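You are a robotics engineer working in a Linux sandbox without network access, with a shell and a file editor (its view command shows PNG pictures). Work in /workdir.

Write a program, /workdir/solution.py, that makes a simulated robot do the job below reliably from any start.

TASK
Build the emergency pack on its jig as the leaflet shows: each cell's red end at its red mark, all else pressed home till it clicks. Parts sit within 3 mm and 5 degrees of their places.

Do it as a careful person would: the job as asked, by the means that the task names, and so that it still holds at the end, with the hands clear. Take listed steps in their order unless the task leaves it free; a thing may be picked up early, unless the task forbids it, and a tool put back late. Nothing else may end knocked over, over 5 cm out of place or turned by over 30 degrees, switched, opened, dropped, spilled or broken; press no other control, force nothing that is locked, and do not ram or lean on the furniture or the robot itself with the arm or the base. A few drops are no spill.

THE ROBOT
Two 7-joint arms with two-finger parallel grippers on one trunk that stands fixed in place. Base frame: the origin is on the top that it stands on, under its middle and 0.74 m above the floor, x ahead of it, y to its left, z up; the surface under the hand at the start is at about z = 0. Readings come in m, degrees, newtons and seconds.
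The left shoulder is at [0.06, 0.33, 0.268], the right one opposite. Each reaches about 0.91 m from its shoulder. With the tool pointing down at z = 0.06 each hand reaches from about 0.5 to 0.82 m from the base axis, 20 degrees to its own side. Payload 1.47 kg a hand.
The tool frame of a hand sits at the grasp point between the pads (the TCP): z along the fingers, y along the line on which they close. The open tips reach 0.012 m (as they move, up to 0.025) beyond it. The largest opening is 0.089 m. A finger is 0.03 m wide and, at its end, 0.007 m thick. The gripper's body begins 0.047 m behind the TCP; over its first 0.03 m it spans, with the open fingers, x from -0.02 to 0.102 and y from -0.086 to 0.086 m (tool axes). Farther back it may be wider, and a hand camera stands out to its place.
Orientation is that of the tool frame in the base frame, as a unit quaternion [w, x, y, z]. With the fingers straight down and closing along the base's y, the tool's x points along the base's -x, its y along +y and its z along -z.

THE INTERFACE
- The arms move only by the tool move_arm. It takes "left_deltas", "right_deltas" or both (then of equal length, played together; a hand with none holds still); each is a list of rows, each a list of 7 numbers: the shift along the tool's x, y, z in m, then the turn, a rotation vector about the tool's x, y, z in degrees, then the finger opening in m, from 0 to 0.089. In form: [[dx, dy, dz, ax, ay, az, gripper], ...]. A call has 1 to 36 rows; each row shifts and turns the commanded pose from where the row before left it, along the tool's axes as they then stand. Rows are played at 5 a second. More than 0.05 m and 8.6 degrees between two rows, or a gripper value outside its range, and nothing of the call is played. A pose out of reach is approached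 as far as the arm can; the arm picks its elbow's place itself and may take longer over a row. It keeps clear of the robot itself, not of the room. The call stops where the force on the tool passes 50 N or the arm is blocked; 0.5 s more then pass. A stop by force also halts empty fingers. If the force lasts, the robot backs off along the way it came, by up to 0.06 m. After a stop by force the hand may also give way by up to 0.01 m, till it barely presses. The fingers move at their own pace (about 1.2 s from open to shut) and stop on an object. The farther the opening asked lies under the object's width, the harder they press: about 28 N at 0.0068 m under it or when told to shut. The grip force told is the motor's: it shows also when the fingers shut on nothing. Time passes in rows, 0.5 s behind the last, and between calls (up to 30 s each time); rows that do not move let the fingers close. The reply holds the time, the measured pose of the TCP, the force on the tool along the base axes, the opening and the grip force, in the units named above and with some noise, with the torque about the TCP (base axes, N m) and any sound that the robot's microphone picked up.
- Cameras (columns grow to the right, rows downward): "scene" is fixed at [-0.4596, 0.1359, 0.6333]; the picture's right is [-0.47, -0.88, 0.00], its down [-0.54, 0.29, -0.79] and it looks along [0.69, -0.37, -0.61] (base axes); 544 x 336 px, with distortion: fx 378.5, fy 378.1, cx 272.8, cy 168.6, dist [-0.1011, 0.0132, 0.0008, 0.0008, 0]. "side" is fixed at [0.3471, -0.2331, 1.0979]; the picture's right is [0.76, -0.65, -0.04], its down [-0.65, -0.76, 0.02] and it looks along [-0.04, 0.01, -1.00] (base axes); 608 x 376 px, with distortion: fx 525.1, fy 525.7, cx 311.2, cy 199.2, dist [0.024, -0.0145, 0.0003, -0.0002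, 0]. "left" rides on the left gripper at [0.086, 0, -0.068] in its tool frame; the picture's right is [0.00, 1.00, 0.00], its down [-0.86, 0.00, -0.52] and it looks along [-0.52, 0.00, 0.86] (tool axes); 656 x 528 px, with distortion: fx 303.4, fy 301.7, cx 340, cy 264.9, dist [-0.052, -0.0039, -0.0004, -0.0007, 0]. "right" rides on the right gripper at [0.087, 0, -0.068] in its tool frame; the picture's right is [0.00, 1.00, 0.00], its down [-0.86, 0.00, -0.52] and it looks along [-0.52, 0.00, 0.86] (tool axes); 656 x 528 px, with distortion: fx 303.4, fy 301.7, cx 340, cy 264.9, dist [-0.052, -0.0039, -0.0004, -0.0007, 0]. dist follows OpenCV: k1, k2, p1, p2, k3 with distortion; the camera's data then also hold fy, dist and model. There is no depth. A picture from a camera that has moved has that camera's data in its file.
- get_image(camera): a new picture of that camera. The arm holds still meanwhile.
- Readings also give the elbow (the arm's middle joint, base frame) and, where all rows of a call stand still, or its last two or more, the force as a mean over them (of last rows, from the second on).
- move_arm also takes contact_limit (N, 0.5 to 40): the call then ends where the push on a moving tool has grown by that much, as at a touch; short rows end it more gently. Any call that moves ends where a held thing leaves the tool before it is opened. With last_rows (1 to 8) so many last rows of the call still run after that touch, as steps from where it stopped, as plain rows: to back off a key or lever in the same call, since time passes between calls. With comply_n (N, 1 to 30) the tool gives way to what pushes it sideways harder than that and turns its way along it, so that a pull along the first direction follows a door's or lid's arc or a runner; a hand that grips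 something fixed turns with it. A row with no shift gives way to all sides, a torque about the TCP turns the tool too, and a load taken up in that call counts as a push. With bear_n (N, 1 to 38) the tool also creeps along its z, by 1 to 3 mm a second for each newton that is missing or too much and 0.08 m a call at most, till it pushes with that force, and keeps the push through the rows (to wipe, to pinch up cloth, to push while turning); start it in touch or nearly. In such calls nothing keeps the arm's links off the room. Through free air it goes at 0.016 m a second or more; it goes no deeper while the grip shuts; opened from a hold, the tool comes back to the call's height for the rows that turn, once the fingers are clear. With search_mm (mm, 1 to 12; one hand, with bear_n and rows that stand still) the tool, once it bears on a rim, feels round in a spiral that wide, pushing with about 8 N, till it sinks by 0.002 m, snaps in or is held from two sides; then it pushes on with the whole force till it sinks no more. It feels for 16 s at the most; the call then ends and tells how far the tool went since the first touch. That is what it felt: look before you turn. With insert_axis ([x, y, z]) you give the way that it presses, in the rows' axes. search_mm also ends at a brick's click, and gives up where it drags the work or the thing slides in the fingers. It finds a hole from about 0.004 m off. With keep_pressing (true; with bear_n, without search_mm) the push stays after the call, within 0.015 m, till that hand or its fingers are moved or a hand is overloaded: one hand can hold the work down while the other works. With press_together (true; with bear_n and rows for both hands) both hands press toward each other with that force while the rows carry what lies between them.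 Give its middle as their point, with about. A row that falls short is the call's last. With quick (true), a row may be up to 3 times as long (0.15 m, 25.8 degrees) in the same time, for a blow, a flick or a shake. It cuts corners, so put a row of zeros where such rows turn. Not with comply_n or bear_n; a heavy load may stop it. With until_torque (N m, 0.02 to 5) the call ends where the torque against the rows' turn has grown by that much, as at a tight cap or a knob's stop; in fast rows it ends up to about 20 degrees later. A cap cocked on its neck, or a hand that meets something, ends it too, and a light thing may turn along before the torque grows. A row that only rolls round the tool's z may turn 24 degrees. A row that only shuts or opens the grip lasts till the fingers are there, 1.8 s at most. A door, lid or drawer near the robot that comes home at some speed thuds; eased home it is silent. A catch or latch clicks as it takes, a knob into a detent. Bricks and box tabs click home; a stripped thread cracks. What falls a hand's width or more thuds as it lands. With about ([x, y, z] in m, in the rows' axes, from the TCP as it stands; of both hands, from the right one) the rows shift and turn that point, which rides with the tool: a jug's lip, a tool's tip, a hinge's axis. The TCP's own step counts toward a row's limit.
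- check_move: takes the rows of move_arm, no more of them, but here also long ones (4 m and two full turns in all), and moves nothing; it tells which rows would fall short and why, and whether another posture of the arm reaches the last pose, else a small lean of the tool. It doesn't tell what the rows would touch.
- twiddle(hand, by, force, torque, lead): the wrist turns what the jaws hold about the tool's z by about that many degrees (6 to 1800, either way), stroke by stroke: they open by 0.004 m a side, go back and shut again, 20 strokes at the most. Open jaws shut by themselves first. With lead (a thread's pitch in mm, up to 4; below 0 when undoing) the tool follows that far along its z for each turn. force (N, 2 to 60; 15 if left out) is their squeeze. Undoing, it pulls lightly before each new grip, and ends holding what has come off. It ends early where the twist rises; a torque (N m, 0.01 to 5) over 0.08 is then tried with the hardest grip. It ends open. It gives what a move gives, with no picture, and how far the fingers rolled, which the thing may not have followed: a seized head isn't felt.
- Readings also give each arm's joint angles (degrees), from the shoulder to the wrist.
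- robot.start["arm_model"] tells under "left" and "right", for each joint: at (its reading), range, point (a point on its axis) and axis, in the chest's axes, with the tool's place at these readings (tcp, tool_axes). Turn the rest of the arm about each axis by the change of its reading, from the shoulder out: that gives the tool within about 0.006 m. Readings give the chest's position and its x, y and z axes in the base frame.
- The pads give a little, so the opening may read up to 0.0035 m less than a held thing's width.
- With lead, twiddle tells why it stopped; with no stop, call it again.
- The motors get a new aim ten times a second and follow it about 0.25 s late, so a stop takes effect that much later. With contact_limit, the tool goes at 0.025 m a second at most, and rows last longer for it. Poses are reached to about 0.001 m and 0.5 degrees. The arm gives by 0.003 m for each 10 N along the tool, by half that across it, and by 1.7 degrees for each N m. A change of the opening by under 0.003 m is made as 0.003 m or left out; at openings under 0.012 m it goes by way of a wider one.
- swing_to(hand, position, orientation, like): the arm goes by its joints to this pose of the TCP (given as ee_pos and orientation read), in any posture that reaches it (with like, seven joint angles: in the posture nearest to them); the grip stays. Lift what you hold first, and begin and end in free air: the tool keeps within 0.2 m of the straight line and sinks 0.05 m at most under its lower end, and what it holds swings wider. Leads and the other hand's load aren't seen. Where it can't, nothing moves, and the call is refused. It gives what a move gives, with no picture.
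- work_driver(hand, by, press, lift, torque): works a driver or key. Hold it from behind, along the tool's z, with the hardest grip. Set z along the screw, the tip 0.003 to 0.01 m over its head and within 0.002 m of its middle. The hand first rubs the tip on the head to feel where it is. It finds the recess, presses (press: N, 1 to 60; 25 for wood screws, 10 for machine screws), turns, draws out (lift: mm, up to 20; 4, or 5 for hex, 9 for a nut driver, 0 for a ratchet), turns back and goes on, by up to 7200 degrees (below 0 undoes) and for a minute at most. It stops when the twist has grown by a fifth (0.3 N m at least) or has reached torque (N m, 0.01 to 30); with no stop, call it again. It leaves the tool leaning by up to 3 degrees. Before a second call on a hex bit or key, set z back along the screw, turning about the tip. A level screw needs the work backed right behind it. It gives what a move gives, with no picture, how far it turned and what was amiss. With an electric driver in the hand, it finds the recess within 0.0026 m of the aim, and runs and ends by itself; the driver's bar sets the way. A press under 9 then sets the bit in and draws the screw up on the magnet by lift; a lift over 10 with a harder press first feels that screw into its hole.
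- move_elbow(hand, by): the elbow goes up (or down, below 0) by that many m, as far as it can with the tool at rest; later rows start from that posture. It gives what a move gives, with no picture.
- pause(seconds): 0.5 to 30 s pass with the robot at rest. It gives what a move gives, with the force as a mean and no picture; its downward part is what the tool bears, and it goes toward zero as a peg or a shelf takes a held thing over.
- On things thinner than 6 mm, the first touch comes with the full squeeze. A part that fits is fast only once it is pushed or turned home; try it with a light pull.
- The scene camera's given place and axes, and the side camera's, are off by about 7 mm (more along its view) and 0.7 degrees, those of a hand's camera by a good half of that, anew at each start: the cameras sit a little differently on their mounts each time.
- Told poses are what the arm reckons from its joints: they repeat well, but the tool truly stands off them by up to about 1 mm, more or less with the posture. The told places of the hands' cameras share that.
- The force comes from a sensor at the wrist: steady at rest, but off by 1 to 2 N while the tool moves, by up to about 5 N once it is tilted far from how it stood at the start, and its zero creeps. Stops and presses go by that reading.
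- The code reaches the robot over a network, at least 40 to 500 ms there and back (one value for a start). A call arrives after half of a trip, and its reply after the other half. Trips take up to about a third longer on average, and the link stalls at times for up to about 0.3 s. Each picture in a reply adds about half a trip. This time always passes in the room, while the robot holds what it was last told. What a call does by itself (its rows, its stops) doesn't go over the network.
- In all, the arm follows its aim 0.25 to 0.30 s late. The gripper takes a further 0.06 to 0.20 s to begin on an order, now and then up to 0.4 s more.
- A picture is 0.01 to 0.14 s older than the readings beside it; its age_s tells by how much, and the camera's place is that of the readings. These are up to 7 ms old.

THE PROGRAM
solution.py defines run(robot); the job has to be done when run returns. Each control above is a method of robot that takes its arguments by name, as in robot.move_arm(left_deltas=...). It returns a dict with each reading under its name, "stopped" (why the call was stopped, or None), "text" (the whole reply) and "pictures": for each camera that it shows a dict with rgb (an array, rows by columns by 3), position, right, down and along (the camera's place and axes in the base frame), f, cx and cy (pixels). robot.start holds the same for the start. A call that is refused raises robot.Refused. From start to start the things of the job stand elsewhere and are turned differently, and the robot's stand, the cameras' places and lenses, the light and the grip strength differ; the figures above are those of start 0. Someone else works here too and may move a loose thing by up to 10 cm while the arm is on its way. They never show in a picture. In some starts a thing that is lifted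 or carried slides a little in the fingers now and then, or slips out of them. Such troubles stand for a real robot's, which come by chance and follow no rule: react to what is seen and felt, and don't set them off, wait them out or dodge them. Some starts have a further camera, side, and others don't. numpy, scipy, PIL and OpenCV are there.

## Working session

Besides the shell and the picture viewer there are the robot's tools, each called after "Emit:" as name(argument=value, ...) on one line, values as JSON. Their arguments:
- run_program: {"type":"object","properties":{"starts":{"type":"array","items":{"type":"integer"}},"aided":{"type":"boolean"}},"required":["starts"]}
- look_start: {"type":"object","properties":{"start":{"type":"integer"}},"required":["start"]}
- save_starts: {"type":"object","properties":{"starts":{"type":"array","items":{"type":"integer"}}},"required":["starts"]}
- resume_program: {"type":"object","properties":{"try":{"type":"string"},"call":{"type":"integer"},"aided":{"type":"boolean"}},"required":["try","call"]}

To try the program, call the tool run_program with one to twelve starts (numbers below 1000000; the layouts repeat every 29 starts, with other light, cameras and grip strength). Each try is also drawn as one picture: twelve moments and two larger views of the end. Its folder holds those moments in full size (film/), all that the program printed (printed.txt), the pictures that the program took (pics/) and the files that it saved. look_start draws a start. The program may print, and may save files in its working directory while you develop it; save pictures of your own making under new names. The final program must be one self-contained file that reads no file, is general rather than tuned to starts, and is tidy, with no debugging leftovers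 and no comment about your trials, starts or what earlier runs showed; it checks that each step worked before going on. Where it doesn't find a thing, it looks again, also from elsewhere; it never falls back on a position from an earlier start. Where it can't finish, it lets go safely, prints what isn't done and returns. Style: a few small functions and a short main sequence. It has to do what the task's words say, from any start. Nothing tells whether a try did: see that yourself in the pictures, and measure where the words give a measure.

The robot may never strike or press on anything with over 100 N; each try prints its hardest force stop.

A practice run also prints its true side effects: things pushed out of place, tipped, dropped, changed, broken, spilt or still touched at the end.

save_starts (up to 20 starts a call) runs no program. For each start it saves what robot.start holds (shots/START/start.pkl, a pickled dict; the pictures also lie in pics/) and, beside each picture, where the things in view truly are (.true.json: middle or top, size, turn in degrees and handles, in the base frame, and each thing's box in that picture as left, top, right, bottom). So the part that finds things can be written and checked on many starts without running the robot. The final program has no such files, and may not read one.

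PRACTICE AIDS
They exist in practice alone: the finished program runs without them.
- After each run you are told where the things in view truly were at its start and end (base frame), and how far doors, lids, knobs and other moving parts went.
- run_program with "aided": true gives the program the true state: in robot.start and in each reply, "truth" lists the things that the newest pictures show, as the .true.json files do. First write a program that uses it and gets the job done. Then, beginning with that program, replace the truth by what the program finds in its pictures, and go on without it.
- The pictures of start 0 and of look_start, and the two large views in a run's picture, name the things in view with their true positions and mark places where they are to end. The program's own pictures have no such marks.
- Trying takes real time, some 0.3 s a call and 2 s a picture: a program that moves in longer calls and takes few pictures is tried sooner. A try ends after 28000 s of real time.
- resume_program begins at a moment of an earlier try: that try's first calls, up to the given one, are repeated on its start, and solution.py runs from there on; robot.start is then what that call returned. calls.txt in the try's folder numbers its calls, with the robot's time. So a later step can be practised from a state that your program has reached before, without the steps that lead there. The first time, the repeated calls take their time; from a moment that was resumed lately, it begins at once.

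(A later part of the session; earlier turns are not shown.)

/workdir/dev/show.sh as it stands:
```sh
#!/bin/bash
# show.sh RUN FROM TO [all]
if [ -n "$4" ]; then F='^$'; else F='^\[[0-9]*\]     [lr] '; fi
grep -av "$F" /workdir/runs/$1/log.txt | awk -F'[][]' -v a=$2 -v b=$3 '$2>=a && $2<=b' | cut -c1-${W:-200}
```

View /workdir/runs/027_start11/film.png

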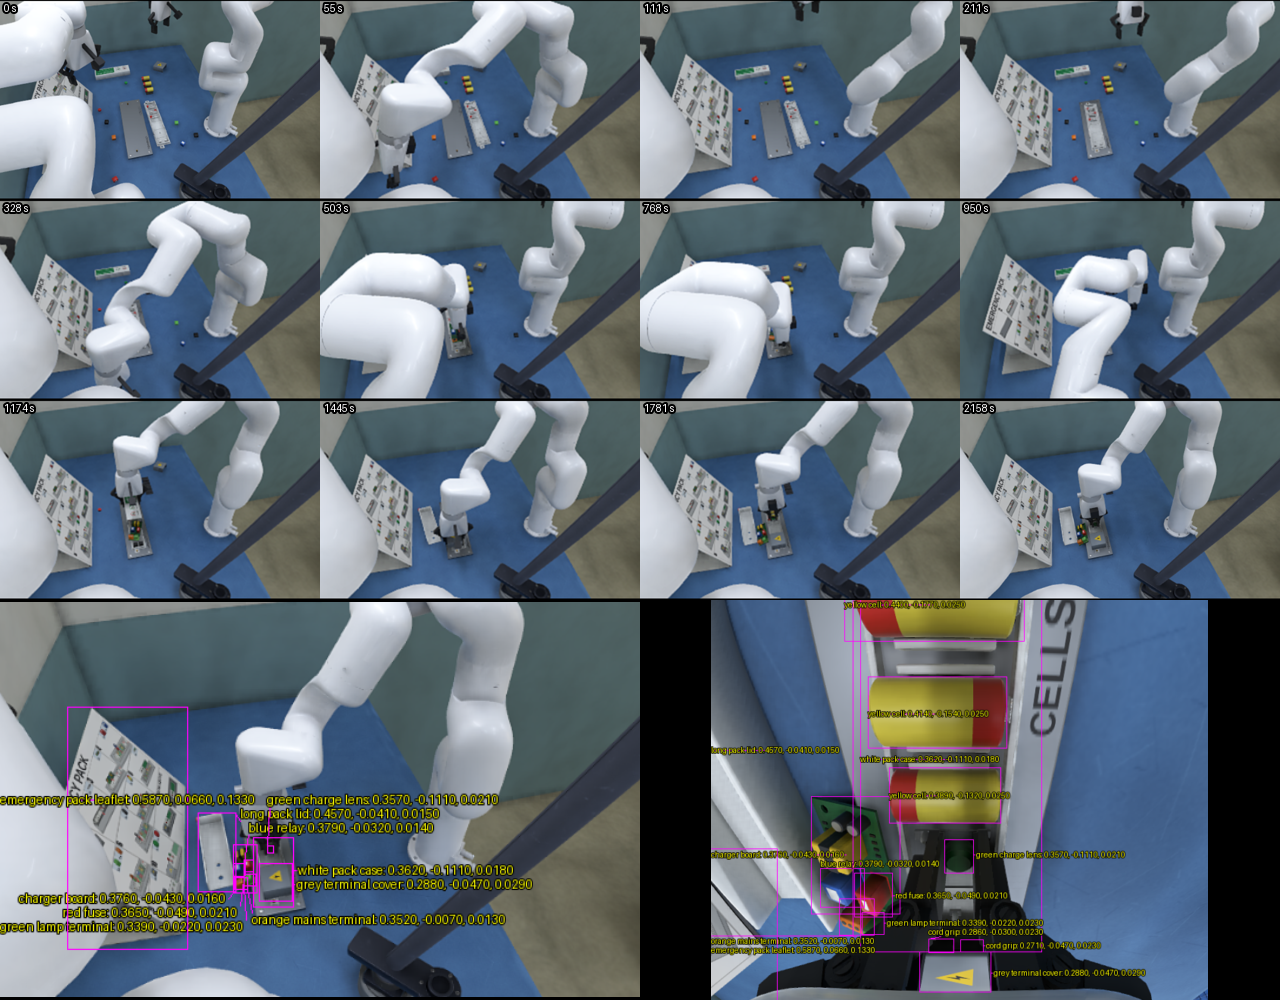

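```bash
cd /workdir && W=220 dev/show.sh 027_start11 599 735 all
```

```text
[599] sits [-0.91 -0.17 -0.58 -0.01 -0.18  0.07] [-1.35 -0.66  1.04  1.43 -1.54 -0.87] 0.72 [0.13]
[599] truth yellow cell [-1.91  0.08 -0.2 ] yaw -41.0 -40.92 tilt 9
[599] STATE 11 lid t 1147.6 cpu 95.53
[600]     r 2 [  0.14   0.03 -19.68] {'contact_limit': 15} z 99.8 e [-0.2  0.3  1.7] F [0.2 0.4 0.2] w 47.9 0.2 
[601]     r 1 [0. 0. 0.]  z 99.9 e [-0.1  0.8  1.6] F [0.2 0.2 0.3] w 88.4 0.0 
[603] things lid(707,-328,0.87)
[603] plan lid seat right 0.0 at [ 706.64 -327.66   15.  ] pitch -0.0 
[604]     r 1 [0. 0. 0.]  z 87.8 e [0.1 0.2 0.1] F [0.3 0.  0.5] w 69.6 0.1 
[607] over lid [1.02 0.  ] 0.85 [0.76]
[608]     r 1 [-0.16  1.01 12.  ]  z 55.5 e [ 0.2 -0.1 -0.2] F [0.4 0.2 0.6] w 69.6 0.0 
[608] truth long pack lid [ 1.04 -0.11  0.  ] yaw 51.0 51.05 tilt 0
[609]     r 6 [ 0. -0. 24.] {'contact_limit': 6} z 31.5 e [-0.   0.  -0.2] F [0.5 0.2 0.5] w 69.6 0.0 
[610]     r 1 [0. 0. 0.]  z 31.5 e [-0.   0.  -0.2] F [0.6 0.2 0.8] w 58.1 27.0 
[611]     r 3 [ -0.   0. -36.]  z 66.9 e [0.4 0.7 0.4] F [ 0.3  0.3 -0.1] w 58.1 26.9 
[614] hold [-0.68  0.56 -0.24] [ 0.   -0.   -0.06] 0.68
[614] parent [0. 0. 0. 0. 0. 0. 0. 0. 0. 0. 0. 0.] 0.0
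[615]     r 1 [ 0.69 -0.55  0.24]  z 80.1 e [-0.4  0.5 -0.2] F [ 0.5  0.1 -0.1] w 58.1 26.9 
[616]     r 7 [-0.05 -0.02 24.95] {'contact_limit': 5} z 64.1 e [-0.2 -0.1 -9.1] F [ 0.5 -0.1  1.1] w 58.1 27.6 stopped in row 6 (right hand): touch
[616] aim [ -0.14  -0.09 -19.13] [ 0.09  0.   -0.09]
[617]     r 22 [ 0.14  0.11 21.13] {'contact_limit': 3} z 64.1 e [ -0.1  -0.  -21.1] F [ 0.3 -0.1  1.2] w 58.1 27.4 stopped in row 4 (right hand): touch
[617] touch [ -0.08  -0.02 -19.13]
[618]     r 8 [-0.   0.   0.4] {'bear_n': 10} z 63.0 e [-0.7  0.9  0.7] F [0.8 0.1 8.2] w 58.1 26.9 
[618] press 10 [ -0.78   0.85 -18.04] [ 1.38  1.48 -0.2 ]
[619]     r 8 [-0.01  0.01  0.4 ] {'bear_n': 17} z 59.0 e [-1.   1.2  3.5] F [ 1.3 -1.8 15. ] w 58.1 27.5 
[619] press 17 [ -1.65   1.99 -14.04] [ 2.75  2.56 -0.45]
[620]     r 8 [-0.02  0.02  0.4 ] {'bear_n': 24} z 57.0 e [-0.4 -0.   1.6] F [-1.1 -0.5 22.3] w 58.1 27.9 
[620] press 24 [ -2.     1.9  -12.04] [ 2.96  2.11 -0.19]
[621]     r 8 [-0.02  0.02  0.4 ] {'bear_n': 30} z 56.6 e [-0.2  0.2 -0. ] F [-0.6 -1.4 29.4] w 58.1 27.3 
[621] press 30 [ -2.23   2.09 -11.64] [ 2.69  1.72 -0.09]
[622]     r 8 [-0.01  0.02  0.4 ] {'bear_n': 36} z 48.7 e [-0.5  0.5  7.5] F [-0.5 -0.8 31.1] w 58.1 28.0 
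[622] press 36 [-2.47  2.28 -3.74] [2.64 1.26 0.06]
[623]     r 8 [-0.01  0.02  0.4 ] {'bear_n': 18} z 48.8 e [-0.  -1.6 -0.4] F [ 0.8 -1.  18. ] w 58.1 27.5 
[623] home [-2.5   0.72 -3.84] [ 1.67  1.62 -0.56]
[624]     r 8 [-0.01  0.01  0.4 ] {'bear_n': 2} z 48.9 e [ 0.1 -0.9 -0.5] F [2.9 1.5 0. ] w 58.1 27.0 
[625] hold [0.02 0.02 2.35] [-0. -0. -0.] 0.0
[625] FAILURE 2 the lid is not in the fingers as it should be
[626]     r 4 [  1.8   -1.31 -50.81] {'contact_limit': 15} z 99.3 e [-0.1 -1.6  0.5] F [ 0.3  0.1 -0.1] w 58.1 27.0 
[629]     r 9 [-0.06 -0.03 33.  ] {'contact_limit': 6} z 33.9 e [-0.4  0.2  0.4] F [0.4 0.2 0. ] w 58.1 26.4 
[630]     r 8 [-0.01 -0.    5.  ] {'contact_limit': 4} z 30.6 e [-0.3 -0.  -1.3] F [-0.5 -0.3  2.7] w 58.1 27.0 
[631]     r 1 [0. 0. 0.]  z 29.5 e [-0.4  0.1 -0.2] F [0.3 0.2 0.6] w 66.0 0.1 
[632]     r 3 [  0.07   0.03 -36.  ]  z 64.5 e [ 0.6 -0.1  0.8] F [0.3 0.1 0.2] w 66.0 0.1 
[633]     r 1 [0. 0. 0.]  z 64.8 e [ 0.6 -0.2  0.5] F [0.3 0.1 0.3] w 88.8 0.1 
[635] things lid(705,-328,0.77) lens(589,-309,1.02)
[635] plan lid seat right 0.51 at [ 705.14 -327.63   15.  ] pitch -0.0 
[636]     r 1 [0. 0. 0.]  z 103.9 e [ 0.4 -0.2  0.4] F [0.5 0.2 0.3] w 70.0 0.0 
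[638] over lid [0.27 0.03] 0.89 [0.76]
[639]     r 1 [ 0.17 -0.21 12.  ]  z 55.5 e [ 0.1  0.2 -0.2] F [0.3 0.1 0.4] w 70.0 0.0 
[639] truth long pack lid [ 0.81 -0.1   0.  ] yaw 51.0 50.98 tilt 0
[640]     r 6 [ 0.  0. 24.] {'contact_limit': 6} z 31.0 e [-0.   0.5  0.3] F [0.4 0.1 0.5] w 70.0 0.1 
[641]     r 1 [0. 0. 0.]  z 31.3 e [0.  0.5 0. ] F [0.5 0.2 0.4] w 58.1 27.2 
[642]     r 3 [ -0.  -0. -36.]  z 67.4 e [ 0.2  0.1 -0.1] F [ 0.2  0.3 -0.1] w 58.1 27.1 
[645] hold [-0.43  1.05 -0.27] [ 0.    0.   -0.11] 0.72
[645] parent [0. 0. 0. 0. 0. 0. 0. 0. 0. 0. 0. 0.] 0.0
[646]     r 1 [ 0.43 -1.05  0.27]  z 79.7 e [-0.5  0.  -0. ] F [0.3 0.1 0. ] w 58.1 27.5 
[647]     r 7 [ 0.    0.   24.95] {'contact_limit': 5} z 64.2 e [-0.6  0.4 -9.5] F [ 0.3 -0.1  0.9] w 58.1 27.1 stopped in row 6 (right hand): touch
[647] aim [ -0.64   0.43 -19.47] [-0.11  0.04 -0.23]
[648]     r 22 [ 0.64 -0.45 21.47] {'contact_limit': 3} z 64.1 e [ -0.6   0.4 -21.4] F [ 0.2 -0.2  1.2] w 58.1 26.8 stopped in row 3 (right hand): touch
[648] touch [ -0.64   0.43 -19.37]
[649]     r 8 [-0.   0.   0.4] {'bear_n': 10} z 62.6 e [-0.1  1.2  1.1] F [1.2 0.5 6. ] w 58.1 27.2 
[649] press 10 [ -0.79   1.63 -17.87] [ 1.18  1.52 -0.12]
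[650]     r 8 [-0.01  0.01  0.4 ] {'bear_n': 17} z 58.0 e [-1.   0.2  4.2] F [-0.4 -2.8 15.7] w 58.1 27.0 
[650] press 17 [ -1.65   1.71 -13.27] [ 3.16  3.22 -0.33]
[651]     r 8 [-0.02  0.02  0.4 ] {'bear_n': 24} z 56.5 e [-0.8 -0.2  1.1] F [-1.2 -0.5 21.9] w 58.1 27.4 
[651] press 24 [ -2.41   1.45 -11.77] [ 3.04  2.9  -0.69]
[652]     r 8 [-0.02  0.02  0.4 ] {'bear_n': 30} z 56.1 e [ 0.  -0.1  0. ] F [-1.1 -1.5 29.3] w 58.1 27.1 
[652] press 30 [ -2.4    1.3  -11.37] [ 2.74  2.4  -0.69]
[653]     r 8 [-0.02  0.02  0.4 ] {'bear_n': 36} z 47.5 e [-0.4 -0.4  8.2] F [-1.1 -0.7 31.2] w 58.1 28.3 
[653] press 36 [-2.42  0.52 -2.77] [ 2.45  1.65 -0.69]
[654]     r 8 [-0.01  0.02  0.4 ] {'bear_n': 18} z 47.5 e [-0.  -0.4 -0.4] F [ 1.8 -0.4 18.9] w 58.1 27.1 
[654] home [-2.47  0.17 -2.77] [ 1.81  1.89 -0.84]
[655]     r 8 [-0.01  0.01  0.4 ] {'bear_n': 2} z 48.0 e [ 0.1 -0.3 -0.9] F [2.5 1.3 2.6] w 58.1 27.0 
[656] hold [-0.06  0.02  2.6 ] [ 0.    0.   -0.01] 0.0
[656] FAILURE 3 the lid is not in the fingers as it should be
[657]     r 4 [  1.87  -1.57 -52.08] {'contact_limit': 15} z 98.9 e [-0.2 -1.   1.3] F [0.3 0.2 0. ] w 58.1 27.3 
[660]     r 9 [ 0. -0. 33.] {'contact_limit': 6} z 32.9 e [ 0.1 -0.3  1.1] F [ 0.3  0.2 -0.1] w 58.1 26.8 
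[661]     r 8 [0. 0. 5.] {'contact_limit': 4} z 29.6 e [-0.1 -0.3 -0.6] F [-0.4 -0.2  1.7] w 58.1 26.7 
[662]     r 1 [0. 0. 0.]  z 29.3 e [ 0.  -0.1 -0.3] F [0.3 0.2 0.3] w 66.0 0.0 
[663]     r 3 [ -0.  -0. -36.]  z 64.8 e [0.4 0.3 0.2] F [0.2 0.1 0.1] w 66.0 0.0 
[664]     r 1 [0. 0. 0.]  z 64.9 e [ 0.3 -0.2  0.1] F [0.3 0.2 0.1] w 88.8 0.1 
[666] things lid(705,-328,0.79)
[666] plan lid seat right 0.18 at [ 705.29 -327.99   15.  ] pitch -0.0 
[667]     r 1 [0. 0. 0.]  z 102.7 e [ 0.4 -0.2 -0.1] F [0.2 0.  0.4] w 70.0 0.0 
[670] over lid [0.89 0.01] 0.88 [0.7]
[671]     r 1 [ 0.17  0.87 12.  ]  z 55.8 e [ 0.1 -0.1 -0.5] F [0.1 0.1 0.5] w 70.0 0.2 
[671] truth long pack lid [-0.08  0.4   0.  ] yaw 51.0 51.05 tilt 0
[672]     r 6 [ 0.  0. 24.] {'contact_limit': 6} z 31.5 e [-0.1 -0.1 -0.2] F [0.2 0.  0.4] w 70.0 0.1 
[673]     r 1 [0. 0. 0.]  z 31.5 e [-0.1 -0.2 -0.2] F [0.2 0.1 0.4] w 58.1 27.7 
[674]     r 3 [ -0.  -0. -36.]  z 67.8 e [-0.   0.4 -0.5] F [ 0.3  0.2 -0.1] w 58.1 28.0 
[677] hold [-0.55  0.24  0.1 ] [-0.   -0.    0.04] 0.78
[677] parent [-0.12 -0.29 -0.13 -0.02  0.02 -0.11 -0.68 -0.18 -0.    0.    0.   -0.07] 0.86
[678]     r 1 [-0.23  0.32  0.05]  z 80.4 e [ 0.1 -0.1 -0.3] F [ 0.1  0.1 -0.1] w 58.1 27.5 
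[679]     r 7 [-0.08  0.06 24.95] {'contact_limit': 5} z 63.7 e [ 0.1 -0.3 -8.5] F [ 0.8 -0.1  0.8] w 58.1 27.8 stopped in row 7 (right hand): touch
[679] aim [  0.18  -0.29 -18.55] [-0.01  0.14 -0.17]
[680]     r 21 [-0.21  0.29 20.55] {'contact_limit': 3} z 63.7 e [  0.1  -0.4 -20.5] F [ 0.6 -0.1  1.2] w 58.1 27.5 stopped in row 3 (right hand): touch
[680] touch [  0.11  -0.36 -18.55]
[681]     r 8 [-0.   0.   0.4] {'bear_n': 10} z 62.0 e [ 0.9 -1.1  1.3] F [ 1.2 -1.6  9.9] w 58.1 27.3 
[681] press 10 [  0.96  -1.5  -16.84] [-1.13 -1.52 -0.06]
[682]     r 8 [ 0.01 -0.01  0.4 ] {'bear_n': 17} z 59.0 e [ 0.9 -1.4  2.6] F [ 0.6 -2.  15.4] w 58.1 27.8 
[682] press 17 [  1.76  -2.86 -13.84] [-1.66 -2.3  -0.17]
[683]     r 8 [ 0.01 -0.01  0.4 ] {'bear_n': 24} z 58.2 e [ 0.2 -0.6  0.4] F [-1.   0.4 23.5] w 58.1 27.9 
[683] press 24 [  1.94  -3.41 -13.03] [-2.14 -1.63 -0.06]
[684]     r 8 [ 0.01 -0.01  0.4 ] {'bear_n': 30} z 55.4 e [ 0.8 -1.2  2.3] F [ 0.4 -0.4 27.9] w 58.7 28.0 
[684] press 30 [  2.71  -4.48 -10.23] [-2.37 -0.93  0.09]
[685]     r 8 [ 0.01 -0.02  0.4 ] {'bear_n': 36} z 50.2 e [ 0.3 -1.2  4.8] F [-1.1 -1.  33.8] w 60.4 27.4 
[685] press 36 [ 2.9  -5.45 -5.03] [-2.12 -0.9   0.19]
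[686]     r 8 [ 0.01 -0.01  0.4 ] {'bear_n': 18} z 50.8 e [-0.3  0.7 -1. ] F [ 0.4  0.5 18. ] w 60.4 27.8 
[686] home [ 2.57 -4.76 -5.63] [-1.35 -0.82 -0.17]
[687]     r 8 [ 0.   -0.01  0.4 ] {'bear_n': 2} z 52.0 e [-1.   4.4 -1.5] F [ 2.5 -1.6  1.4] w 60.4 27.7 
[688] hold [-0.26 -0.71 -5.85] [-0.18 -4.03  0.23] 0.33
[688] engaged [ 0.81  0.75 12.89]
[689]     r 2 [ -0.37  -0.15 -14.99]  z 66.4 e [-0.7  0.1  0.6] F [ 0.4  0.4 -0.1] w 60.4 27.5 
[691] hold [-0.04 -0.05  0.11] [ 0.   -0.   -0.02] 0.58
[691] parent [-0.59 -0.29 -0.25 -0.    0.03 -0.11 -0.3   0.02 -0.    0.    0.    0.04] 0.94
[692]     r 1 [-0.84  0.35  0.1 ]  z 74.1 e [-0.  -0.4  0.1] F [ 0.2  0.2 -0.3] w 60.4 27.6 
[693]     r 7 [-1.83  0.14 24.88] {'contact_limit': 5} z 55.5 e [ 0.5 -0.9 -6.2] F [ 0.2 -0.1  1.3] w 60.4 28.0 stopped in row 7 (right hand): touch
[693] aim [  1.22  -0.95 -16.17] [-0.21  0.04 -0.22]
[694]     r 19 [-1.38  0.92 18.16] {'contact_limit': 3} z 55.4 e [  1.1  -0.5 -18.1] F [ 0.2 -0.2  1.5] w 60.4 27.9 stopped in row 4 (right hand): touch
[694] touch [  0.97  -0.47 -16.09]
[695]     r 8 [-0.03 -0.    0.4 ] {'bear_n': 10} z 53.7 e [ 0.1 -0.6  1.3] F [-0.5 -1.1  9.4] w 60.4 28.2 
[695] press 10 [  1.03  -1.01 -14.38] [-1.16 -1.56 -0.5 ]
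[696]     r 8 [-0.02 -0.01  0.4 ] {'bear_n': 17} z 52.4 e [ 0.8 -0.4  0.9] F [-0.5 -1.7 15.7] w 60.1 27.7 
[696] press 17 [  1.74  -1.44 -13.02] [-1.4  -1.48 -0.  ]
[697]     r 8 [-0.02 -0.01  0.4 ] {'bear_n': 24} z 51.0 e [ 0.2 -0.1  1. ] F [-0.8 -0.8 24.5] w 59.7 28.4 
[697] press 24 [  1.86  -1.49 -11.61] [-2.54 -1.29 -0.19]
[698]     r 8 [-0.02 -0.02  0.4 ] {'bear_n': 30} z 50.1 e [ 0.2 -0.6  0.5] F [-1.6 -0.9 28.5] w 59.7 28.3 
[698] press 30 [  2.05  -2.1  -10.69] [-2.61 -1.15 -0.41]
[699]     r 8 [-0.02 -0.02  0.4 ] {'bear_n': 36} z 40.2 e [-0.4  1.5  9.6] F [-2.5 -1.5 30. ] w 58.1 27.0 
[699] press 36 [ 1.47 -0.19 -0.81] [-1.    1.19 -0.46]
[700]     r 8 [-0.04 -0.    0.4 ] {'bear_n': 18} z 40.0 e [-0.   0.6 -0.2] F [ 2.2  1.2 17. ] w 58.1 26.2 
[700] home [ 1.41  0.37 -0.62] [-0.31  1.06 -0.55]
[701]     r 8 [-0.04 -0.    0.4 ] {'bear_n': 2} z 40.4 e [ 0.1  0.6 -0.8] F [2.9 1.4 0.5] w 58.1 25.7 
[702] hold [ 0.05  0.05 -0.46] [0.   0.   0.08] 0.06
[702] engaged [ 0.84 -2.1   1.31]
[703]     r 1 [0. 0. 0.]  z 39.3 e [-0.6  1.2  1. ] F [0.1 0.2 0.5] w 62.7 0.1 
[704]     r 3 [  3.08  -0.36 -35.87]  z 76.1 e [-1.2  1.   0.2] F [0.6 0.3 0.7] w 62.7 0.1 
[705] sits [-0.7   0.44 -0.4  -0.16  0.14 -0.13] [ 1.21  1.33  1.83 -5.02  1.64 -2.09] 0.19 [0.23]
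[705] truth yellow cell [ 1.57 -1.24 -3.7 ] yaw -41.0 -40.92 tilt 10
[706]     r 1 [-1.72 -0.99  3.87]  z 72.3 e [-0.5  0.8  0.1] F [0.3 0.2 0.4] w 62.7 0.0 
[707]     r 1 [0. 0. 0.]  z 71.9 e [-0.7  1.1  0.5] F [0.3 0.2 0.6] w 58.4 27.2 
[708]     r 14 [-0.95  0.07 12.96] {'contact_limit': 3} z 71.9 e [  0.3   0.9 -12.5] F [0.3 0.1 0.9] w 58.4 27.4 stopped in row 4 (right hand): touch
[708] top touch [  0.17   0.95 -10.51]
[709]     r 8 [-0.03  0.    0.4 ] {'bear_n': 12} z 71.1 e [ 0.1 -0.3  0.4] F [-1.7 -0.8 12.6] w 58.4 26.8 
[709] press 12 [ 0.21  0.61 -9.71] [-0.59  1.03  0.02]
[710]     r 8 [-0.04 -0.    0.4 ] {'bear_n': 20} z 70.4 e [-0.2 -0.9  0.3] F [-0.5 -0.4 21.3] w 58.4 27.6 
[710] press 20 [-0.06 -0.26 -9.02] [-1.48  1.25 -0.33]
[711]     r 8 [-0.04 -0.01  0.4 ] {'bear_n': 26} z 69.8 e [-0.2 -1.7  0.1] F [ 0.   1.2 25.7] w 58.4 27.4 
[711] press 26 [-0.33 -1.9  -8.43] [-2.99  2.06 -0.75]
[712]     r 8 [-0.04 -0.02  0.4 ] {'bear_n': 32} z 66.3 e [-0.5 -2.7  2.9] F [ 0.8  2.8 29.8] w 58.7 27.4 
[712] press 32 [-0.82 -4.45 -4.94] [-3.83  2.38 -1.36]
[713]     r 8 [-0.05 -0.03  0.4 ] {'bear_n': 38} z 56.1 e [-1.1 -1.5  9.7] F [ 2.8  1.6 32.5] w 59.7 27.5 
[713] press 38 [-1.57 -5.31  5.24] [-6.06  0.64 -1.59]
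[714]     r 8 [-0.03 -0.04  0.4 ] {'bear_n': 20} z 55.2 e [-0.1 -0.3  0.5] F [ 1.8  1.9 20. ] w 59.7 27.7 
[715]     r 8 [-0.03 -0.05  0.4 ] {'bear_n': 2} z 55.4 e [-0.2  0.  -0.6] F [2.3 2.3 1.2] w 59.7 27.9 
[716]     r 2 [  2.2    3.23 -25.7 ]  z 80.1 e [-0.5  2.1  1.5] F [ 0.1 -0.1  0. ] w 59.7 27.9 
[717]     r 1 [0. 0. 0.]  z 80.2 e [-0.3  1.5  1.4] F [0.  0.  0.4] w 70.3 0.1 
[718] sits [ 1.29 -1.43 -0.19 -0.1   0.12 -0.14] [ 1.37  0.45 -1.35 -3.75  7.3   0.72] 0.26 [0.09]
[718] truth yellow cell [ 1.57 -1.24 -3.7 ] yaw -41.0 -40.92 tilt 10
[719]     r 2 [0.65 4.75 9.55]  z 72.3 e [0.  1.9 0.1] F [ 0.4 -0.3  0.6] w 70.3 0.0 
[720]     r 1 [0. 0. 0.]  z 76.8 e [ 0.3  0.4 -4.4] F [-3.4 -1.  12.3] w 25.7 25.0 
[721]     r 13 [-0.95  0.07 12.96] {'contact_limit': 3} z 79.5 e [  1.2   1.8 -20.1] F [-3.5 -3.7  9.7] w 19.5 21.4 stopped in row 2 (right hand): touch
[721] top touch [  1.09   1.78 -18.07]
[722]     r 8 [-0.03  0.    0.4 ] {'bear_n': 12} z 82.4 e [ 0.9  0.  -3.2] F [-2.  -1.3 12.8] w 13.2 22.3 
[722] press 12 [  2.     1.82 -20.91] [ 0.11 -0.69  0.05]
[723]     r 8 [-0.02  0.    0.4 ] {'bear_n': 20} z 81.8 e [0.4 0.5 0.2] F [-1.7 -0.8 21.1] w 12.9 21.4 
[723] press 20 [  2.35   2.28 -20.29] [ 0.67 -1.51 -0.07]
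[724]     r 8 [-0.02  0.01  0.4 ] {'bear_n': 26} z 81.6 e [-0.   0.7 -0.2] F [-0.4 -1.8 26.2] w 12.9 21.0 
[724] press 26 [  2.28   2.99 -20.1 ] [ 1.05 -2.14 -0.06]
[725]     r 8 [-0.01  0.01  0.4 ] {'bear_n': 32} z 81.1 e [0.5 0.9 0.1] F [-1.9 -1.9 33.5] w 12.9 21.1 
[725] press 32 [  2.74   3.88 -19.57] [ 1.45 -3.02  0.22]
[726]     r 8 [-0.01  0.01  0.4 ] {'bear_n': 38} z 80.2 e [0.1 2.2 0.4] F [-1.3 -0.7 36.1] w 12.9 20.9 
[726] press 38 [  2.8    6.02 -18.67] [ 2.73 -3.5   0.26]
[727]     r 8 [-0.    0.02  0.4 ] {'bear_n': 20} z 80.1 e [-0.2  2.4 -0.4] F [ 1.2  0.4 19.6] w 11.9 19.3 
[728]     r 8 [-0.    0.03  0.4 ] {'bear_n': 2} z 85.4 e [-0.7  2.7 -5.9] F [0.8 0.5 2.1] w 0.0 19.3 stopped in row 7 (right hand): the held thing left the tool; the commanded pose is now the measured one
[729]     r 2 [ -0.04  -1.43 -25.96]  z 111.6 e [-0.3 -0.4 -0.2] F [0.3 0.2 0.7] w 0.0 20.3 
[730]     r 1 [0. 0. 0.]  z 110.6 e [-0.2 -0.   0.8] F [0.2 0.1 0.5] w 69.6 0.0 
[731] sits [-0.02 -0.25 -0.39 -0.04  0.08  0.02] [ 1.33 -0.58  1.19 -1.23  1.55  0.  ] 0.26 [0.08]
[731] truth yellow cell [ 2.57 -0.24 -3.7 ] yaw -41.0 -40.92 tilt 11
[731] STATE 12 cover t 1399.6 cpu 102.9
[732]     r 1 [0. 0. 0.]  z 110.6 e [-0.2 -0.   0.8] F [0.1 0.1 0.5] w 88.8 0.1 
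[734] things cove(520,-529,0.91)
[734] plan cover seat right 0.0 at [ 519.73 -528.76   14.98] pitch -0.0 
[735]     r 1 [0. 0. 0.]  z 35.5 e [ 0.4  0.1 -0.2] F [0.1 0.3 0.6] w 69.6 0.0 
```

```bash
cd /workdir && W=220 dev/show.sh 027_start11 81 599
```

```text
[81] sits [-0.59 -0.19 -0.37 -0.08 -0.02 -0.01] [ 0.1   0.28 -0.19 -1.06  0.96 -0.27] 0.87 [0.51]
[81] truth white pack case [-0.25 -0.2  -0.  ] yaw -41.0 -40.92 tilt 0
[81] STATE 1 board t 190.7 cpu 53.0
[87] things boar(-17,-140,0.66)
[87] plan board seat left 2.75 at [ -17.   -140.33    9.4 ] pitch -12.0 
[99] over board [0.23 0.06] 0.82 [0.68]
[100] truth charger board [0.22 0.39 0.6 ] yaw 74.0 73.97 tilt 0
[106] hold [-0.01 -0.18  0.63] [0.   0.   0.17] 0.78
[106] parent [-0.32  0.5  -0.37  0.02  0.08  0.01 -0.17 -0.17 -0.02  0.    0.   -0.24] 0.85
[108] aim [-1.59 -0.23 -9.21] [ 0.12 -0.09  0.05]
[109] touch [-0.17  0.24 -0.  ]
[110] press 10 [-1.08 -0.4   0.29] [-0.01 -0.41 -0.05]
[111] home [-1.26 -0.48  0.43] [-0.18 -0.22  0.08]
[113] hold [ 0.05  0.02 -0.21] [-0.   -0.   -0.08] 0.74
[113] engaged [0.29 0.23 0.68]
[116] sits [ 0.23  0.26 -0.39 -0.01  0.09  0.11] [ 0.47  0.51  0.06  0.11 -0.49 -0.15] 0.81 [0.24]
[116] truth charger board [-0.52  1.29  0.6 ] yaw -41.0 -40.92 tilt 0
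[116] STATE 2 fuse t 256.2 cpu 57.6
[120] things butt(256,126,0.99)
[120] guess fuse:1.84/0/160 fuse:1.46/0/-20 butt:1.17/0/94 butt:1.16/0/-14
[120] plan fuse tip right 1.47 at [258.52 123.61   5.5 ] pitch -15.0 [208.   160.24   0.92]
[127] over fuse [1.02 0.48] 0.98 [0.87]
[128] truth red fuse [ 0.27 -0.21  0.5 ] yaw -109.0 -109.37 tilt 90
[132] REFUSED it found no way there; nothing moved [ 58.4 -15.2   2.5 125.1   0.6  69.9 -69.5] [ 56.24  29.02   3.31 153.35 -25.8  -65.31  -2.43]
[145] things butt(209,159,1.01)
[145] guess fuse:1.84/1/0 butt:1.19/0/-4 fuse:1.17/0/-173 butt:1.11/0/142
[145] plan fuse seat right 0.0 at [207.37 158.97   8.02] pitch -0.0 
[149] over fuse [0.6  0.12] 0.98 [0.91]
[150] truth red fuse [ 0.15 -0.34 -0.03] yaw 176.0 175.93 tilt 0
[156] hold [-0.31  0.72 -0.03] [-0.    0.    0.06] 0.6
[156] parent [-0.72 -0.65 -0.14 -0.04 -0.04  0.04 -0.39  0.95  0.03  0.    0.   -0.02] 0.76
[158] aim [ 0.34  0.16 -9.56] [-0.03 -0.09 -0.04]
[159] touch [ 0.4   0.09 -6.06]
[160] press 10 [ 0.33  0.01 -4.86] [-0.03 -0.09 -0.04]
[161] press 17 [ 0.3   0.14 -0.36] [ 0.29 -0.21 -0.04]
[162] home [ 0.3   0.14 -0.36] [ 0.33 -0.1  -0.04]
[166] sits [-1.5  -0.6   0.15  0.09 -0.25  0.28] [-0.07 -0.08  0.48 -0.49  1.04  0.17] 0.87 [0.2]
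[166] truth red fuse [-1.22 -0.17  0.37] yaw -41.0 -40.92 tilt 0
[166] STATE 3 relay t 351.3 cpu 60.8
[170] things rela(137,-155,0.91) gree(219,-234,0.86)
[170] guess rela:1.50/1/0 rela:1.22/1/0 rela:1.09/0/176 rela:1.04/0/176
[170] plan relay seat left 1.33 at [ 137.17 -155.1     8.38] pitch -0.0 
[177] over relay [0.7  1.34] 0.83 [0.98]
[178] truth blue relay [-0.12  1.8   0.62] yaw -5.0 -4.18 tilt 0
[184] hold [ 0.09 -0.72  0.01] [ 0.    0.   -0.09] 0.67
[184] parent [ 0.22 -0.26 -0.14  0.06  0.04 -0.03 -0.64 -1.   -0.01  0.    0.   -0.15] 0.75
[186] aim [ 0.4   0.19 -9.19] [ 0.14  0.1  -0.33]
[187] touch [ 0.64 -0.29 -6.79]
[188] press 10 [ 0.3  -1.59 -5.29] [ 0.66  0.34 -0.33]
[189] press 17 [ 0.51 -1.5  -4.79] [ 0.87  0.44 -0.33]
[190] press 24 [ 0.01 -1.33 -3.29] [ 1.29  0.62 -0.23]
[191] press 30 [ 0.5  -1.23 -0.29] [ 1.48  0.21 -0.23]
[192] home [ 0.41 -1.02 -0.29] [ 1.38  0.16 -0.08]
[196] sits [-0.14 -0.54 -0.38  0.09 -0.05 -0.04] [-0.21 -0.03  0.31  0.38 -0.73 -0.08] 0.94 [0.12]
[196] truth blue relay [-0.62  0.08  1.02] yaw -41.0 -40.92 tilt 0
[196] STATE 4 green terminal t 405.1 cpu 62.21
[200] things gree(219,-235,0.90)
[200] guess gree:1.90/0/126 gree:1.44/0/-144 lens:1.15/0/-53 lens:1.14/0/-143
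[200] plan green terminal tip left 0.76 at [ 219.6 -234.6    6.5] pitch -15.0 [ 250.94 -244.85    1.11]
[205] over green terminal [0.66 1.16] 0.89 [0.88]
[206] truth green lamp terminal [-0.03  0.2   0.5 ] yaw 126.0 126.86 tilt 90
[222] things gree(251,-245,0.87)
[222] guess gree:1.80/1/0 gree:1.36/0/-163 lens:1.10/0/-163 gree:1.08/-1/18
[222] plan green terminal seat left 0.21 at [ 250.8  -244.44    8.02] pitch -0.0 
[226] over green terminal [0.62 0.34] 0.93 [0.91]
[227] truth green lamp terminal [-0.5   0.9  -0.03] yaw 108.0 -72.18 tilt 0
[233] hold [ 0.37 -0.41  0.58] [ 0.    0.   -0.04] 0.5
[233] parent [ 1.24 -0.08  0.07 -0.04 -0.28 -0.07 -0.52  0.05  0.02  0.    0.    0.48] 0.82
[235] aim [-0.77  0.26 -9.92] [-0.16  0.02 -0.07]
[236] touch [-0.37  0.82 -5.52]
[237] press 10 [-0.46  1.15 -3.61] [-0.41  0.03 -0.07]
[238] press 17 [-0.57  0.97 -0.01] [-0.56  0.08 -0.07]
[239] home [-0.5   1.05 -0.01] [-0.31  0.07 -0.07]
[243] sits [ 0.2  -0.38 -0.73 -0.27 -0.35 -0.05] [-0.17  0.08 -0.05  1.66 -0.71  0.14] 0.88 [0.1]
[243] truth green lamp terminal [-0.44  1.24  0.37] yaw -40.0 139.08 tilt 0
[243] STATE 5 orange terminal t 499.3 cpu 65.96
[248] things oran(392,-13,0.91)
[248] guess oran:1.56/0/44 oran:1.42/0/-134 oran:0.94/0/-57 oran:0.94/0/43
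[251] guess oran:1.30/0/45 oran:0.97/0/124 oran:0.93/0/-134 oran:0.86/0/135
[251] plan orange terminal move left 0.5 at [391.62 -10.6    6.5 ] pitch -0.0 [ 293.56 -214.02    6.5 ]
[255] over orange terminal [0.73 0.5 ] 1.0 [0.95]
[256] truth orange mains terminal [-0.18  1.17  0.5 ] yaw 46.0 45.69 tilt 90
[269] things oran(298,-208,0.96)
[269] guess oran:2.28/0/54 oran:1.20/0/144 oran:0.99/1/0 oran:0.95/0/-36
[269] plan orange terminal tip left 0.43 at [ 299.07 -207.34    6.5 ] pitch -15.0 [ 310.95 -297.47    1.11]
[273] over orange terminal [1.28 0.66] 0.95 [0.73]
[274] truth orange mains terminal [-1.16 -0.38  0.5 ] yaw 54.0 53.53 tilt 90
[277] REFUSED it found no way there; nothing moved [ 61.7  29.4  -0.8 107.5  22.7  39.   97.4] [ 86.62  31.24  -7.23 120.72  37.75 -37.82 -15.4 ]
[290] things oran(313,-292,0.81)
[290] guess oran:1.80/1/0 oran:1.15/0/124 oran:1.12/0/-147 oran:1.10/0/128
[290] plan orange terminal seat left 0.0 at [ 310.23 -294.79    8.02] pitch -0.0 
[294] over orange terminal [0.3  0.15] 0.96 [0.9]
[295] truth orange mains terminal [ 0.06  0.78 -0.03] yaw 127.0 -53.36 tilt 0
[300] hold [ 0.12 -0.33  0.32] [ 0.   -0.   -0.04] 0.73
[300] parent [ 0.41 -0.1  -0.62  0.1   0.09 -0.02 -0.43 -0.33 -0.03  0.    0.   -0.29] 0.81
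[302] aim [-0.45  0.04 -8.86] [0.1  0.09 0.15]
[303] touch [-0.14 -0.38 -5.97]
[304] press 10 [ 0.14 -1.29 -3.87] [0.41 0.23 0.15]
[305] press 17 [ 0.13 -1.02 -0.07] [0.82 0.16 0.15]
[306] home [ 0.13 -1.02 -0.07] [0.87 0.31 0.15]
[310] sits [ 0.15  0.09 -0.92 -0.03 -0.   -0.12] [-0.49  0.56  4.27 -1.47 -1.99  0.15] 0.34 [0.14]
[310] truth orange mains terminal [ 0.89  4.31 10.37] yaw 136.0 -40.92 tilt 11
[313] top touch [-0.38  1.18 -8.83]
[318] sits [-0.07 -0.33 -0.44  0.04  0.11  0.02] [ 0.02  0.03  1.73  0.02  0.02 -0.01] 0.01 [0.01]
[318] truth orange mains terminal [-3.11 13.31  6.37] yaw 139.0 -40.92 tilt 1
[321] top touch [-0.52  0.1  -7.64]
[326] sits [-0.01 -0.36 -0.46  0.04  0.13  0.05] [ 0.03  0.08  3.52 -0.12 -0.04 -0.02] 0.06 [0.01]
[326] truth orange mains terminal [-4.11 16.31  6.37] yaw 139.0 -40.92 tilt 4
[326] STATE 6 cord grip t 641.3 cpu 73.1
[329] things cord(479,-53,0.98)
[329] guess cord:1.63/0/-143 cord:1.41/0/127 cord:1.40/1/0 cord:1.35/0/37
[329] plan cord grip tip left 1.33 at [478.51 -53.83   6.  ] pitch -15.0 [ 228.26 -225.11    1.01]
[332] over cord grip [0.68 0.15] 0.76 [0.83]
[333] truth cord grip [-0.2   1.42 -0.  ] yaw -143.0 -143.04 tilt 90
[348] things cord(229,-223,0.97) cord(117,-227,0.92)
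[348] guess cord:1.52/1/0 cord:1.23/0/18 cord:1.06/0/131 cord:1.03/0/44
[348] plan cord grip seat left 0.42 at [ 229.   -222.85    8.5 ] pitch -0.0 
[352] over cord grip [0.8  1.21] 0.72 [0.78]
[353] truth cord grip [0.8  0.83 0.5 ] yaw 107.0 -72.27 tilt 0
[359] hold [-0.11  0.07  0.15] [-0.   -0.    0.02] 0.84
[359] parent [ 1.2   0.06  0.32 -0.02 -0.22 -0.09 -0.27 -0.27  0.04  0.    0.   -0.27] 0.83
[361] aim [ -0.34   0.44 -13.01] [ 0.19 -0.04 -0.02]
[362] touch [ -0.42   0.65 -13.01]
[363] press 10 [ -0.95   1.25 -12.  ] [-0.52  0.4  -0.42]
[364] press 17 [ -0.87   1.18 -11.4 ] [-1.08  0.26 -0.27]
[365] press 24 [ -0.93   0.96 -11.  ] [-1.49  0.33 -0.27]
[366] press 30 [ -1.32   0.37 -10.5 ] [-2.19  0.77 -0.27]
[367] press 36 [ -1.29  -0.06 -10.21] [-2.86  0.85 -0.31]
[368] home [ -0.56  -1.64 -11.32] [-1.52 -0.44  0.45]
[370] hold [-0.06  0.1   0.15] [-0.   -0.    0.01] 0.75
[370] engaged [-5.56  5.99  7.95]
[373] hold [-0.15 -0.03  0.08] [-0. -0. -0.] 0.84
[373] parent [ 1.19 -0.4   0.3   0.03 -0.18 -0.16 -0.36 -0.23  0.04  0.    0.   -0.33] 0.83
[375] aim [ -0.8    0.36 -11.43] [-0.1   0.18 -0.02]
[376] touch [ -0.33   0.88 -11.33]
[377] press 10 [ -0.69   0.93 -10.83] [-0.56  0.35 -0.02]
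[378] press 17 [-0.64  0.22 -9.83] [-1.07  0.37 -0.13]
[379] press 24 [-0.68 -0.29 -9.14] [-1.69  0.34 -0.13]
[380] press 30 [ 0.01 -4.51 -6.36] [-1.68  0.6  -0.28]
[381] press 36 [-0.01 -5.43 -6.26] [-2.56  0.33 -0.53]
[382] home [ 0.48 -6.53 -6.37] [-2.15  0.26 -0.17]
[384] hold [-0.02  0.11  0.15] [-0.    0.    0.02] 0.73
[384] engaged [-4.72  5.26  7.7 ]
[387] hold [-0.12 -0.04 -0.01] [-0.   -0.    0.01] 0.78
[387] parent [ 1.01 -0.25  0.17  0.07 -0.25 -0.13 -0.32 -0.56  0.04  0.    0.   -0.07] 0.81
[389] aim [ -0.13   0.41 -11.58] [-0.15 -0.17 -0.22]
[390] touch [ -1.     0.78 -10.28]
[391] press 10 [-1.13 -0.45 -8.69] [-0.34 -0.01 -0.33]
[392] press 17 [-0.31 -3.17 -6.3 ] [-0.85  0.26  0.03]
[393] press 24 [-0.29 -3.45 -6.2 ] [-1.31  0.18  0.03]
[394] press 30 [-0.35 -3.67 -6.21] [-1.67  0.14  0.14]
[395] press 36 [-0.11 -4.01 -5.91] [-2.18  0.16  0.04]
[396] home [ 0.19 -5.48 -6.22] [-1.85 -0.57  0.29]
[398] hold [ 0.01  0.15 -0.04] [-0.    0.    0.05] 0.63
[398] engaged [-3.67  3.96  6.58]
[399] FAILURE 1 the cord grip did not go into its seat
[409] things cord(228,-225,0.95)
[409] guess cord:1.53/1/0 cord:1.21/0/18 cord:1.07/0/45 cord:1.01/0/130
[409] plan cord grip seat left 0.95 at [ 228.49 -223.16    8.5 ] pitch -0.0 
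[413] over cord grip [0.87 0.92] 0.7 [0.86]
[414] truth cord grip [0.37 1.17 0.5 ] yaw 108.0 -72.29 tilt 0
[420] hold [0.06 0.07 0.36] [0.   0.   0.02] 0.81
[420] parent [ 0.99 -0.26  0.2   0.04 -0.27 -0.11 -0.31 -0.56  0.04  0.    0.   -0.07] 0.81
[422] aim [ 0.15  0.48 -9.53] [ 0.32 -0.15  0.13]
[423] touch [ 0.22  0.38 -1.04]
[424] press 10 [ 0.11  0.86 -0.73] [-0.04 -0.18  0.02]
[425] press 17 [ 0.12  0.72 -0.63] [-0.19 -0.13  0.02]
[426] press 24 [0.5  0.39 0.17] [-0.45 -0.12  0.02]
[427] home [0.58 0.32 0.16] [-0.51 -0.27  0.02]
[431] sits [ 0.86 -0.39  0.05 -0.14 -0.17 -0.21] [-0.26  0.23 -0.81  0.01 -0.14  0.24] 0.7 [0.02]
[431] truth cord grip [-0.68  0.97  0.5 ] yaw -41.0 139.08 tilt 0
[431] STATE 7 cord grip t 847.1 cpu 81.72
[435] things cord(115,-228,0.96)
[435] guess cord:1.91/0/-48 cord:1.60/0/132 cord:1.42/0/46 cord:1.24/0/-134
[435] plan cord grip move left 0.41 at [ 114.91 -227.28    6.  ] pitch -30.0 [ 235.81 -190.82    6.  ]
[440] over cord grip [0.55 0.94] 0.65 [0.81]
[441] truth cord grip [-1.32  0.18 -0.  ] yaw -49.0 -49.38 tilt 90
[445] REFUSED it found no way there; nothing moved [ 75.3   8.8  -5.6 121.3  41.4  46.6  82.5] [ 72.51  20.33   1.46 125.09 -61.41  24.69 -79.54]
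[455] things cell(469,-347,0.60) cord(241,-184,0.98) cord(521,-579,0.79)
[455] guess cord:1.76/0/62 cord:1.62/0/-118 cord:1.29/0/152 cord:1.16/0/-120
[459] guess cord:1.77/0/62 cord:1.34/0/152 cord:1.31/0/-118 cord:1.06/0/-28
[459] plan cord grip tip left 0.52 at [ 241.39 -184.41    6.  ] pitch -15.0 [ 276.19 -306.94    1.01]
[462] over cord grip [0.45 0.06] 0.64 [0.88]
[463] truth cord grip [-0.83  0.34 -0.  ] yaw 62.0 61.99 tilt 90
[477] things cord(274,-306,1.00)
[477] guess cord:1.56/1/0 cord:1.44/0/36 cord:1.19/0/-144 cord:1.16/0/-56
[480] guess cord:1.78/1/0 cord:1.45/0/35 cord:1.18/0/-145 cord:1.05/0/-57
[480] plan cord grip seat left 0.0 at [ 275.43 -305.63    8.5 ] pitch -0.0 
[484] over cord grip [1.26 1.42] 0.55 [0.85]
[485] truth cord grip [-1.57  0.09  0.5 ] yaw 124.0 -56.51 tilt 0
[490] hold [-0.17 -0.45 -0.16] [ 0.   -0.    0.01] 0.96
[490] parent [ 1.26 -0.12  0.26 -0.05 -0.19 -0.19 -0.3  -1.21  0.03  0.    0.    0.12] 0.73
[492] aim [ -0.6    0.66 -10.55] [ 0.24  0.21 -0.25]
[493] touch [-0.65  0.44 -6.95]
[494] press 10 [-1.05  1.05 -6.75] [-0.18  0.02 -0.14]
[495] press 17 [-1.05  1.05 -6.75] [-0.39 -0.07 -0.04]
[497] search [ 3.3  -1.27 -0.85] [-0.25 -0.64 -0.04]
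[499] press 24 [ 1.86 -0.03  0.35] [-0.66 -0.58  0.11]
[500] home [ 1.88 -0.31  0.25] [-0.81 -0.52 -0.04]
[504] sits [ 0.77 -0.65 -0.23 -0.04 -0.05 -0.12] [ 0.01 -0.01 -0.03  0.04  0.04 -0.01] 0.06 [0.02]
[504] truth cord grip [ 2.93 -1.79 34.5 ] yaw 139.0 -40.92 tilt 7
[507] top touch [ 0.18 -2.28 -1.43]
[512] sits [ 0.74 -0.34 -0.19 -0.23 -0.16 -0.14] [-0.31  0.2   0.61 -0.29 -0.33  0.23] 0.61 [0.01]
[512] truth cord grip [-0.07  1.21  0.5 ] yaw 139.0 -40.92 tilt 0
[512] STATE 8 cell t 996.8 cpu 89.13
[516] things cell(521,-394,0.74) lens(589,-310,0.99)
[516] plan cell seat right 0.0 at [ 520.75 -394.42   14.95] pitch -0.0 
[519] over cell [0.39 0.35] 0.79 [0.89]
[520] truth yellow cell [1.26 0.81 0.05] yaw -41.0 -40.22 tilt 9
[525] hold [-0.23  0.78  0.11] [ 0.    0.   -0.15] 0.72
[525] parent [-0.15 -0.3  -0.11 -0.02 -0.06 -0.07 -0.84  0.46  0.01  0.    0.    0.1 ] 0.79
[527] aim [ -0.03   0.34 -16.2 ] [ 0.17  0.01 -0.2 ]
[528] touch [-0.1  -0.37 -1.5 ]
[529] press 10 [-0.03 -1.21  0.5 ] [0.06 0.05 0.05]
[530] home [-0.03 -1.21  0.5 ] [-0.01  0.19  0.05]
[532] hold [-0.12  0.01 -0.13] [-0.  -0.   0.1] 0.58
[532] engaged [-0.64 -0.94 -0.14]
[535] sits [-1.1  -0.14 -0.27 -0.01 -0.12  0.04] [-0.28 -0.41  0.1  -0.21 -0.06  0.06] 0.78 [0.18]
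[535] truth yellow cell [-0.15  0.21 -0.2 ] yaw -41.0 -40.92 tilt 10
[535] STATE 9 cell t 1037.8 cpu 90.6
[539] things cell(485,-363,0.84) cell(448,-332,0.82)
[539] plan cell move right 0.47 at [ 484.54 -363.05   14.95] pitch -30.0 [ 367.28 -280.55   -0.05]
[543] over cell [2.41 2.3 ] 0.65 [0.92]
[544] truth yellow cell [-1.46  1.51  0.05] yaw -41.0 -42.86 tilt 9
[557] things cell(370,-282,0.84)
[557] plan cell seat right 0.0 at [ 370.45 -281.96   11.45] pitch -0.0 
[560] over cell [0.54 0.01] 0.84 [0.83]
[561] truth yellow cell [ 0.02 -0.18  0.55] yaw 171.0 171.21 tilt 19
[566] hold [-0.79 -0.34 -0.4 ] [-0.    0.    0.01] 0.56
[566] parent [-0.46 -0.31 -0.23  0.   -0.05 -0.04 -0.65 -0.37 -0.01  0.    0.    0.17] 0.79
[568] aim [ -0.24  -0.09 -15.83] [-0.05  0.06  0.01]
[569] touch [ 0.02 -0.18 -3.33]
[570] press 10 [ 0.1  -1.3  -0.73] [-0.01  0.17  0.01]
[571] home [ 0.04 -1.38 -0.63] [0.11 0.49 0.01]
[573] hold [0.02 0.   0.14] [-0.   -0.    0.04] 0.53
[573] engaged [-0.93 -0.95  0.53]
[576] sits [-0.98 -0.21 -0.35  0.06 -0.15  0.11] [-0.92 -0.41  0.99  0.63 -0.83 -0.58] 0.74 [0.13]
[576] truth yellow cell [-2.   -0.32  0.8 ] yaw 139.0 139.08 tilt 18
[576] STATE 10 cell t 1108.5 cpu 94.05
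[580] things cell(448,-331,0.80)
[580] plan cell seat right 0.57 at [ 448.35 -331.21   14.95] pitch -0.0 
[583] over cell [0.7  0.33] 0.79 [0.94]
[584] truth yellow cell [0.52 0.89 0.05] yaw -41.0 -41.24 tilt 9
[589] hold [-0.59  0.62 -0.27] [-0.    0.   -0.19] 0.64
[589] parent [-0.42 -0.38 -0.18 -0.    0.01  0.01 -1.23 -0.54  0.02  0.    0.    0.05] 0.83
[591] aim [ -0.12   0.63 -15.41] [ 0.11 -0.03 -0.32]
[592] touch [ 0.17  0.07 -2.41]
[593] press 10 [ 0.45 -0.98 -0.01] [-0.06  0.16  0.05]
[594] home [ 0.38 -1.05  0.09] [0.02 0.38 0.15]
[596] hold [-0.05  0.06 -0.14] [ 0.   -0.   -0.04] 0.66
[596] engaged [-1.22 -0.99  0.08]
[599] sits [-0.91 -0.17 -0.58 -0.01 -0.18  0.07] [-1.35 -0.66  1.04  1.43 -1.54 -0.87] 0.72 [0.13]
[599] truth yellow cell [-1.91  0.08 -0.2 ] yaw -41.0 -40.92 tilt 9
[599] STATE 11 lid t 1147.6 cpu 95.53
```

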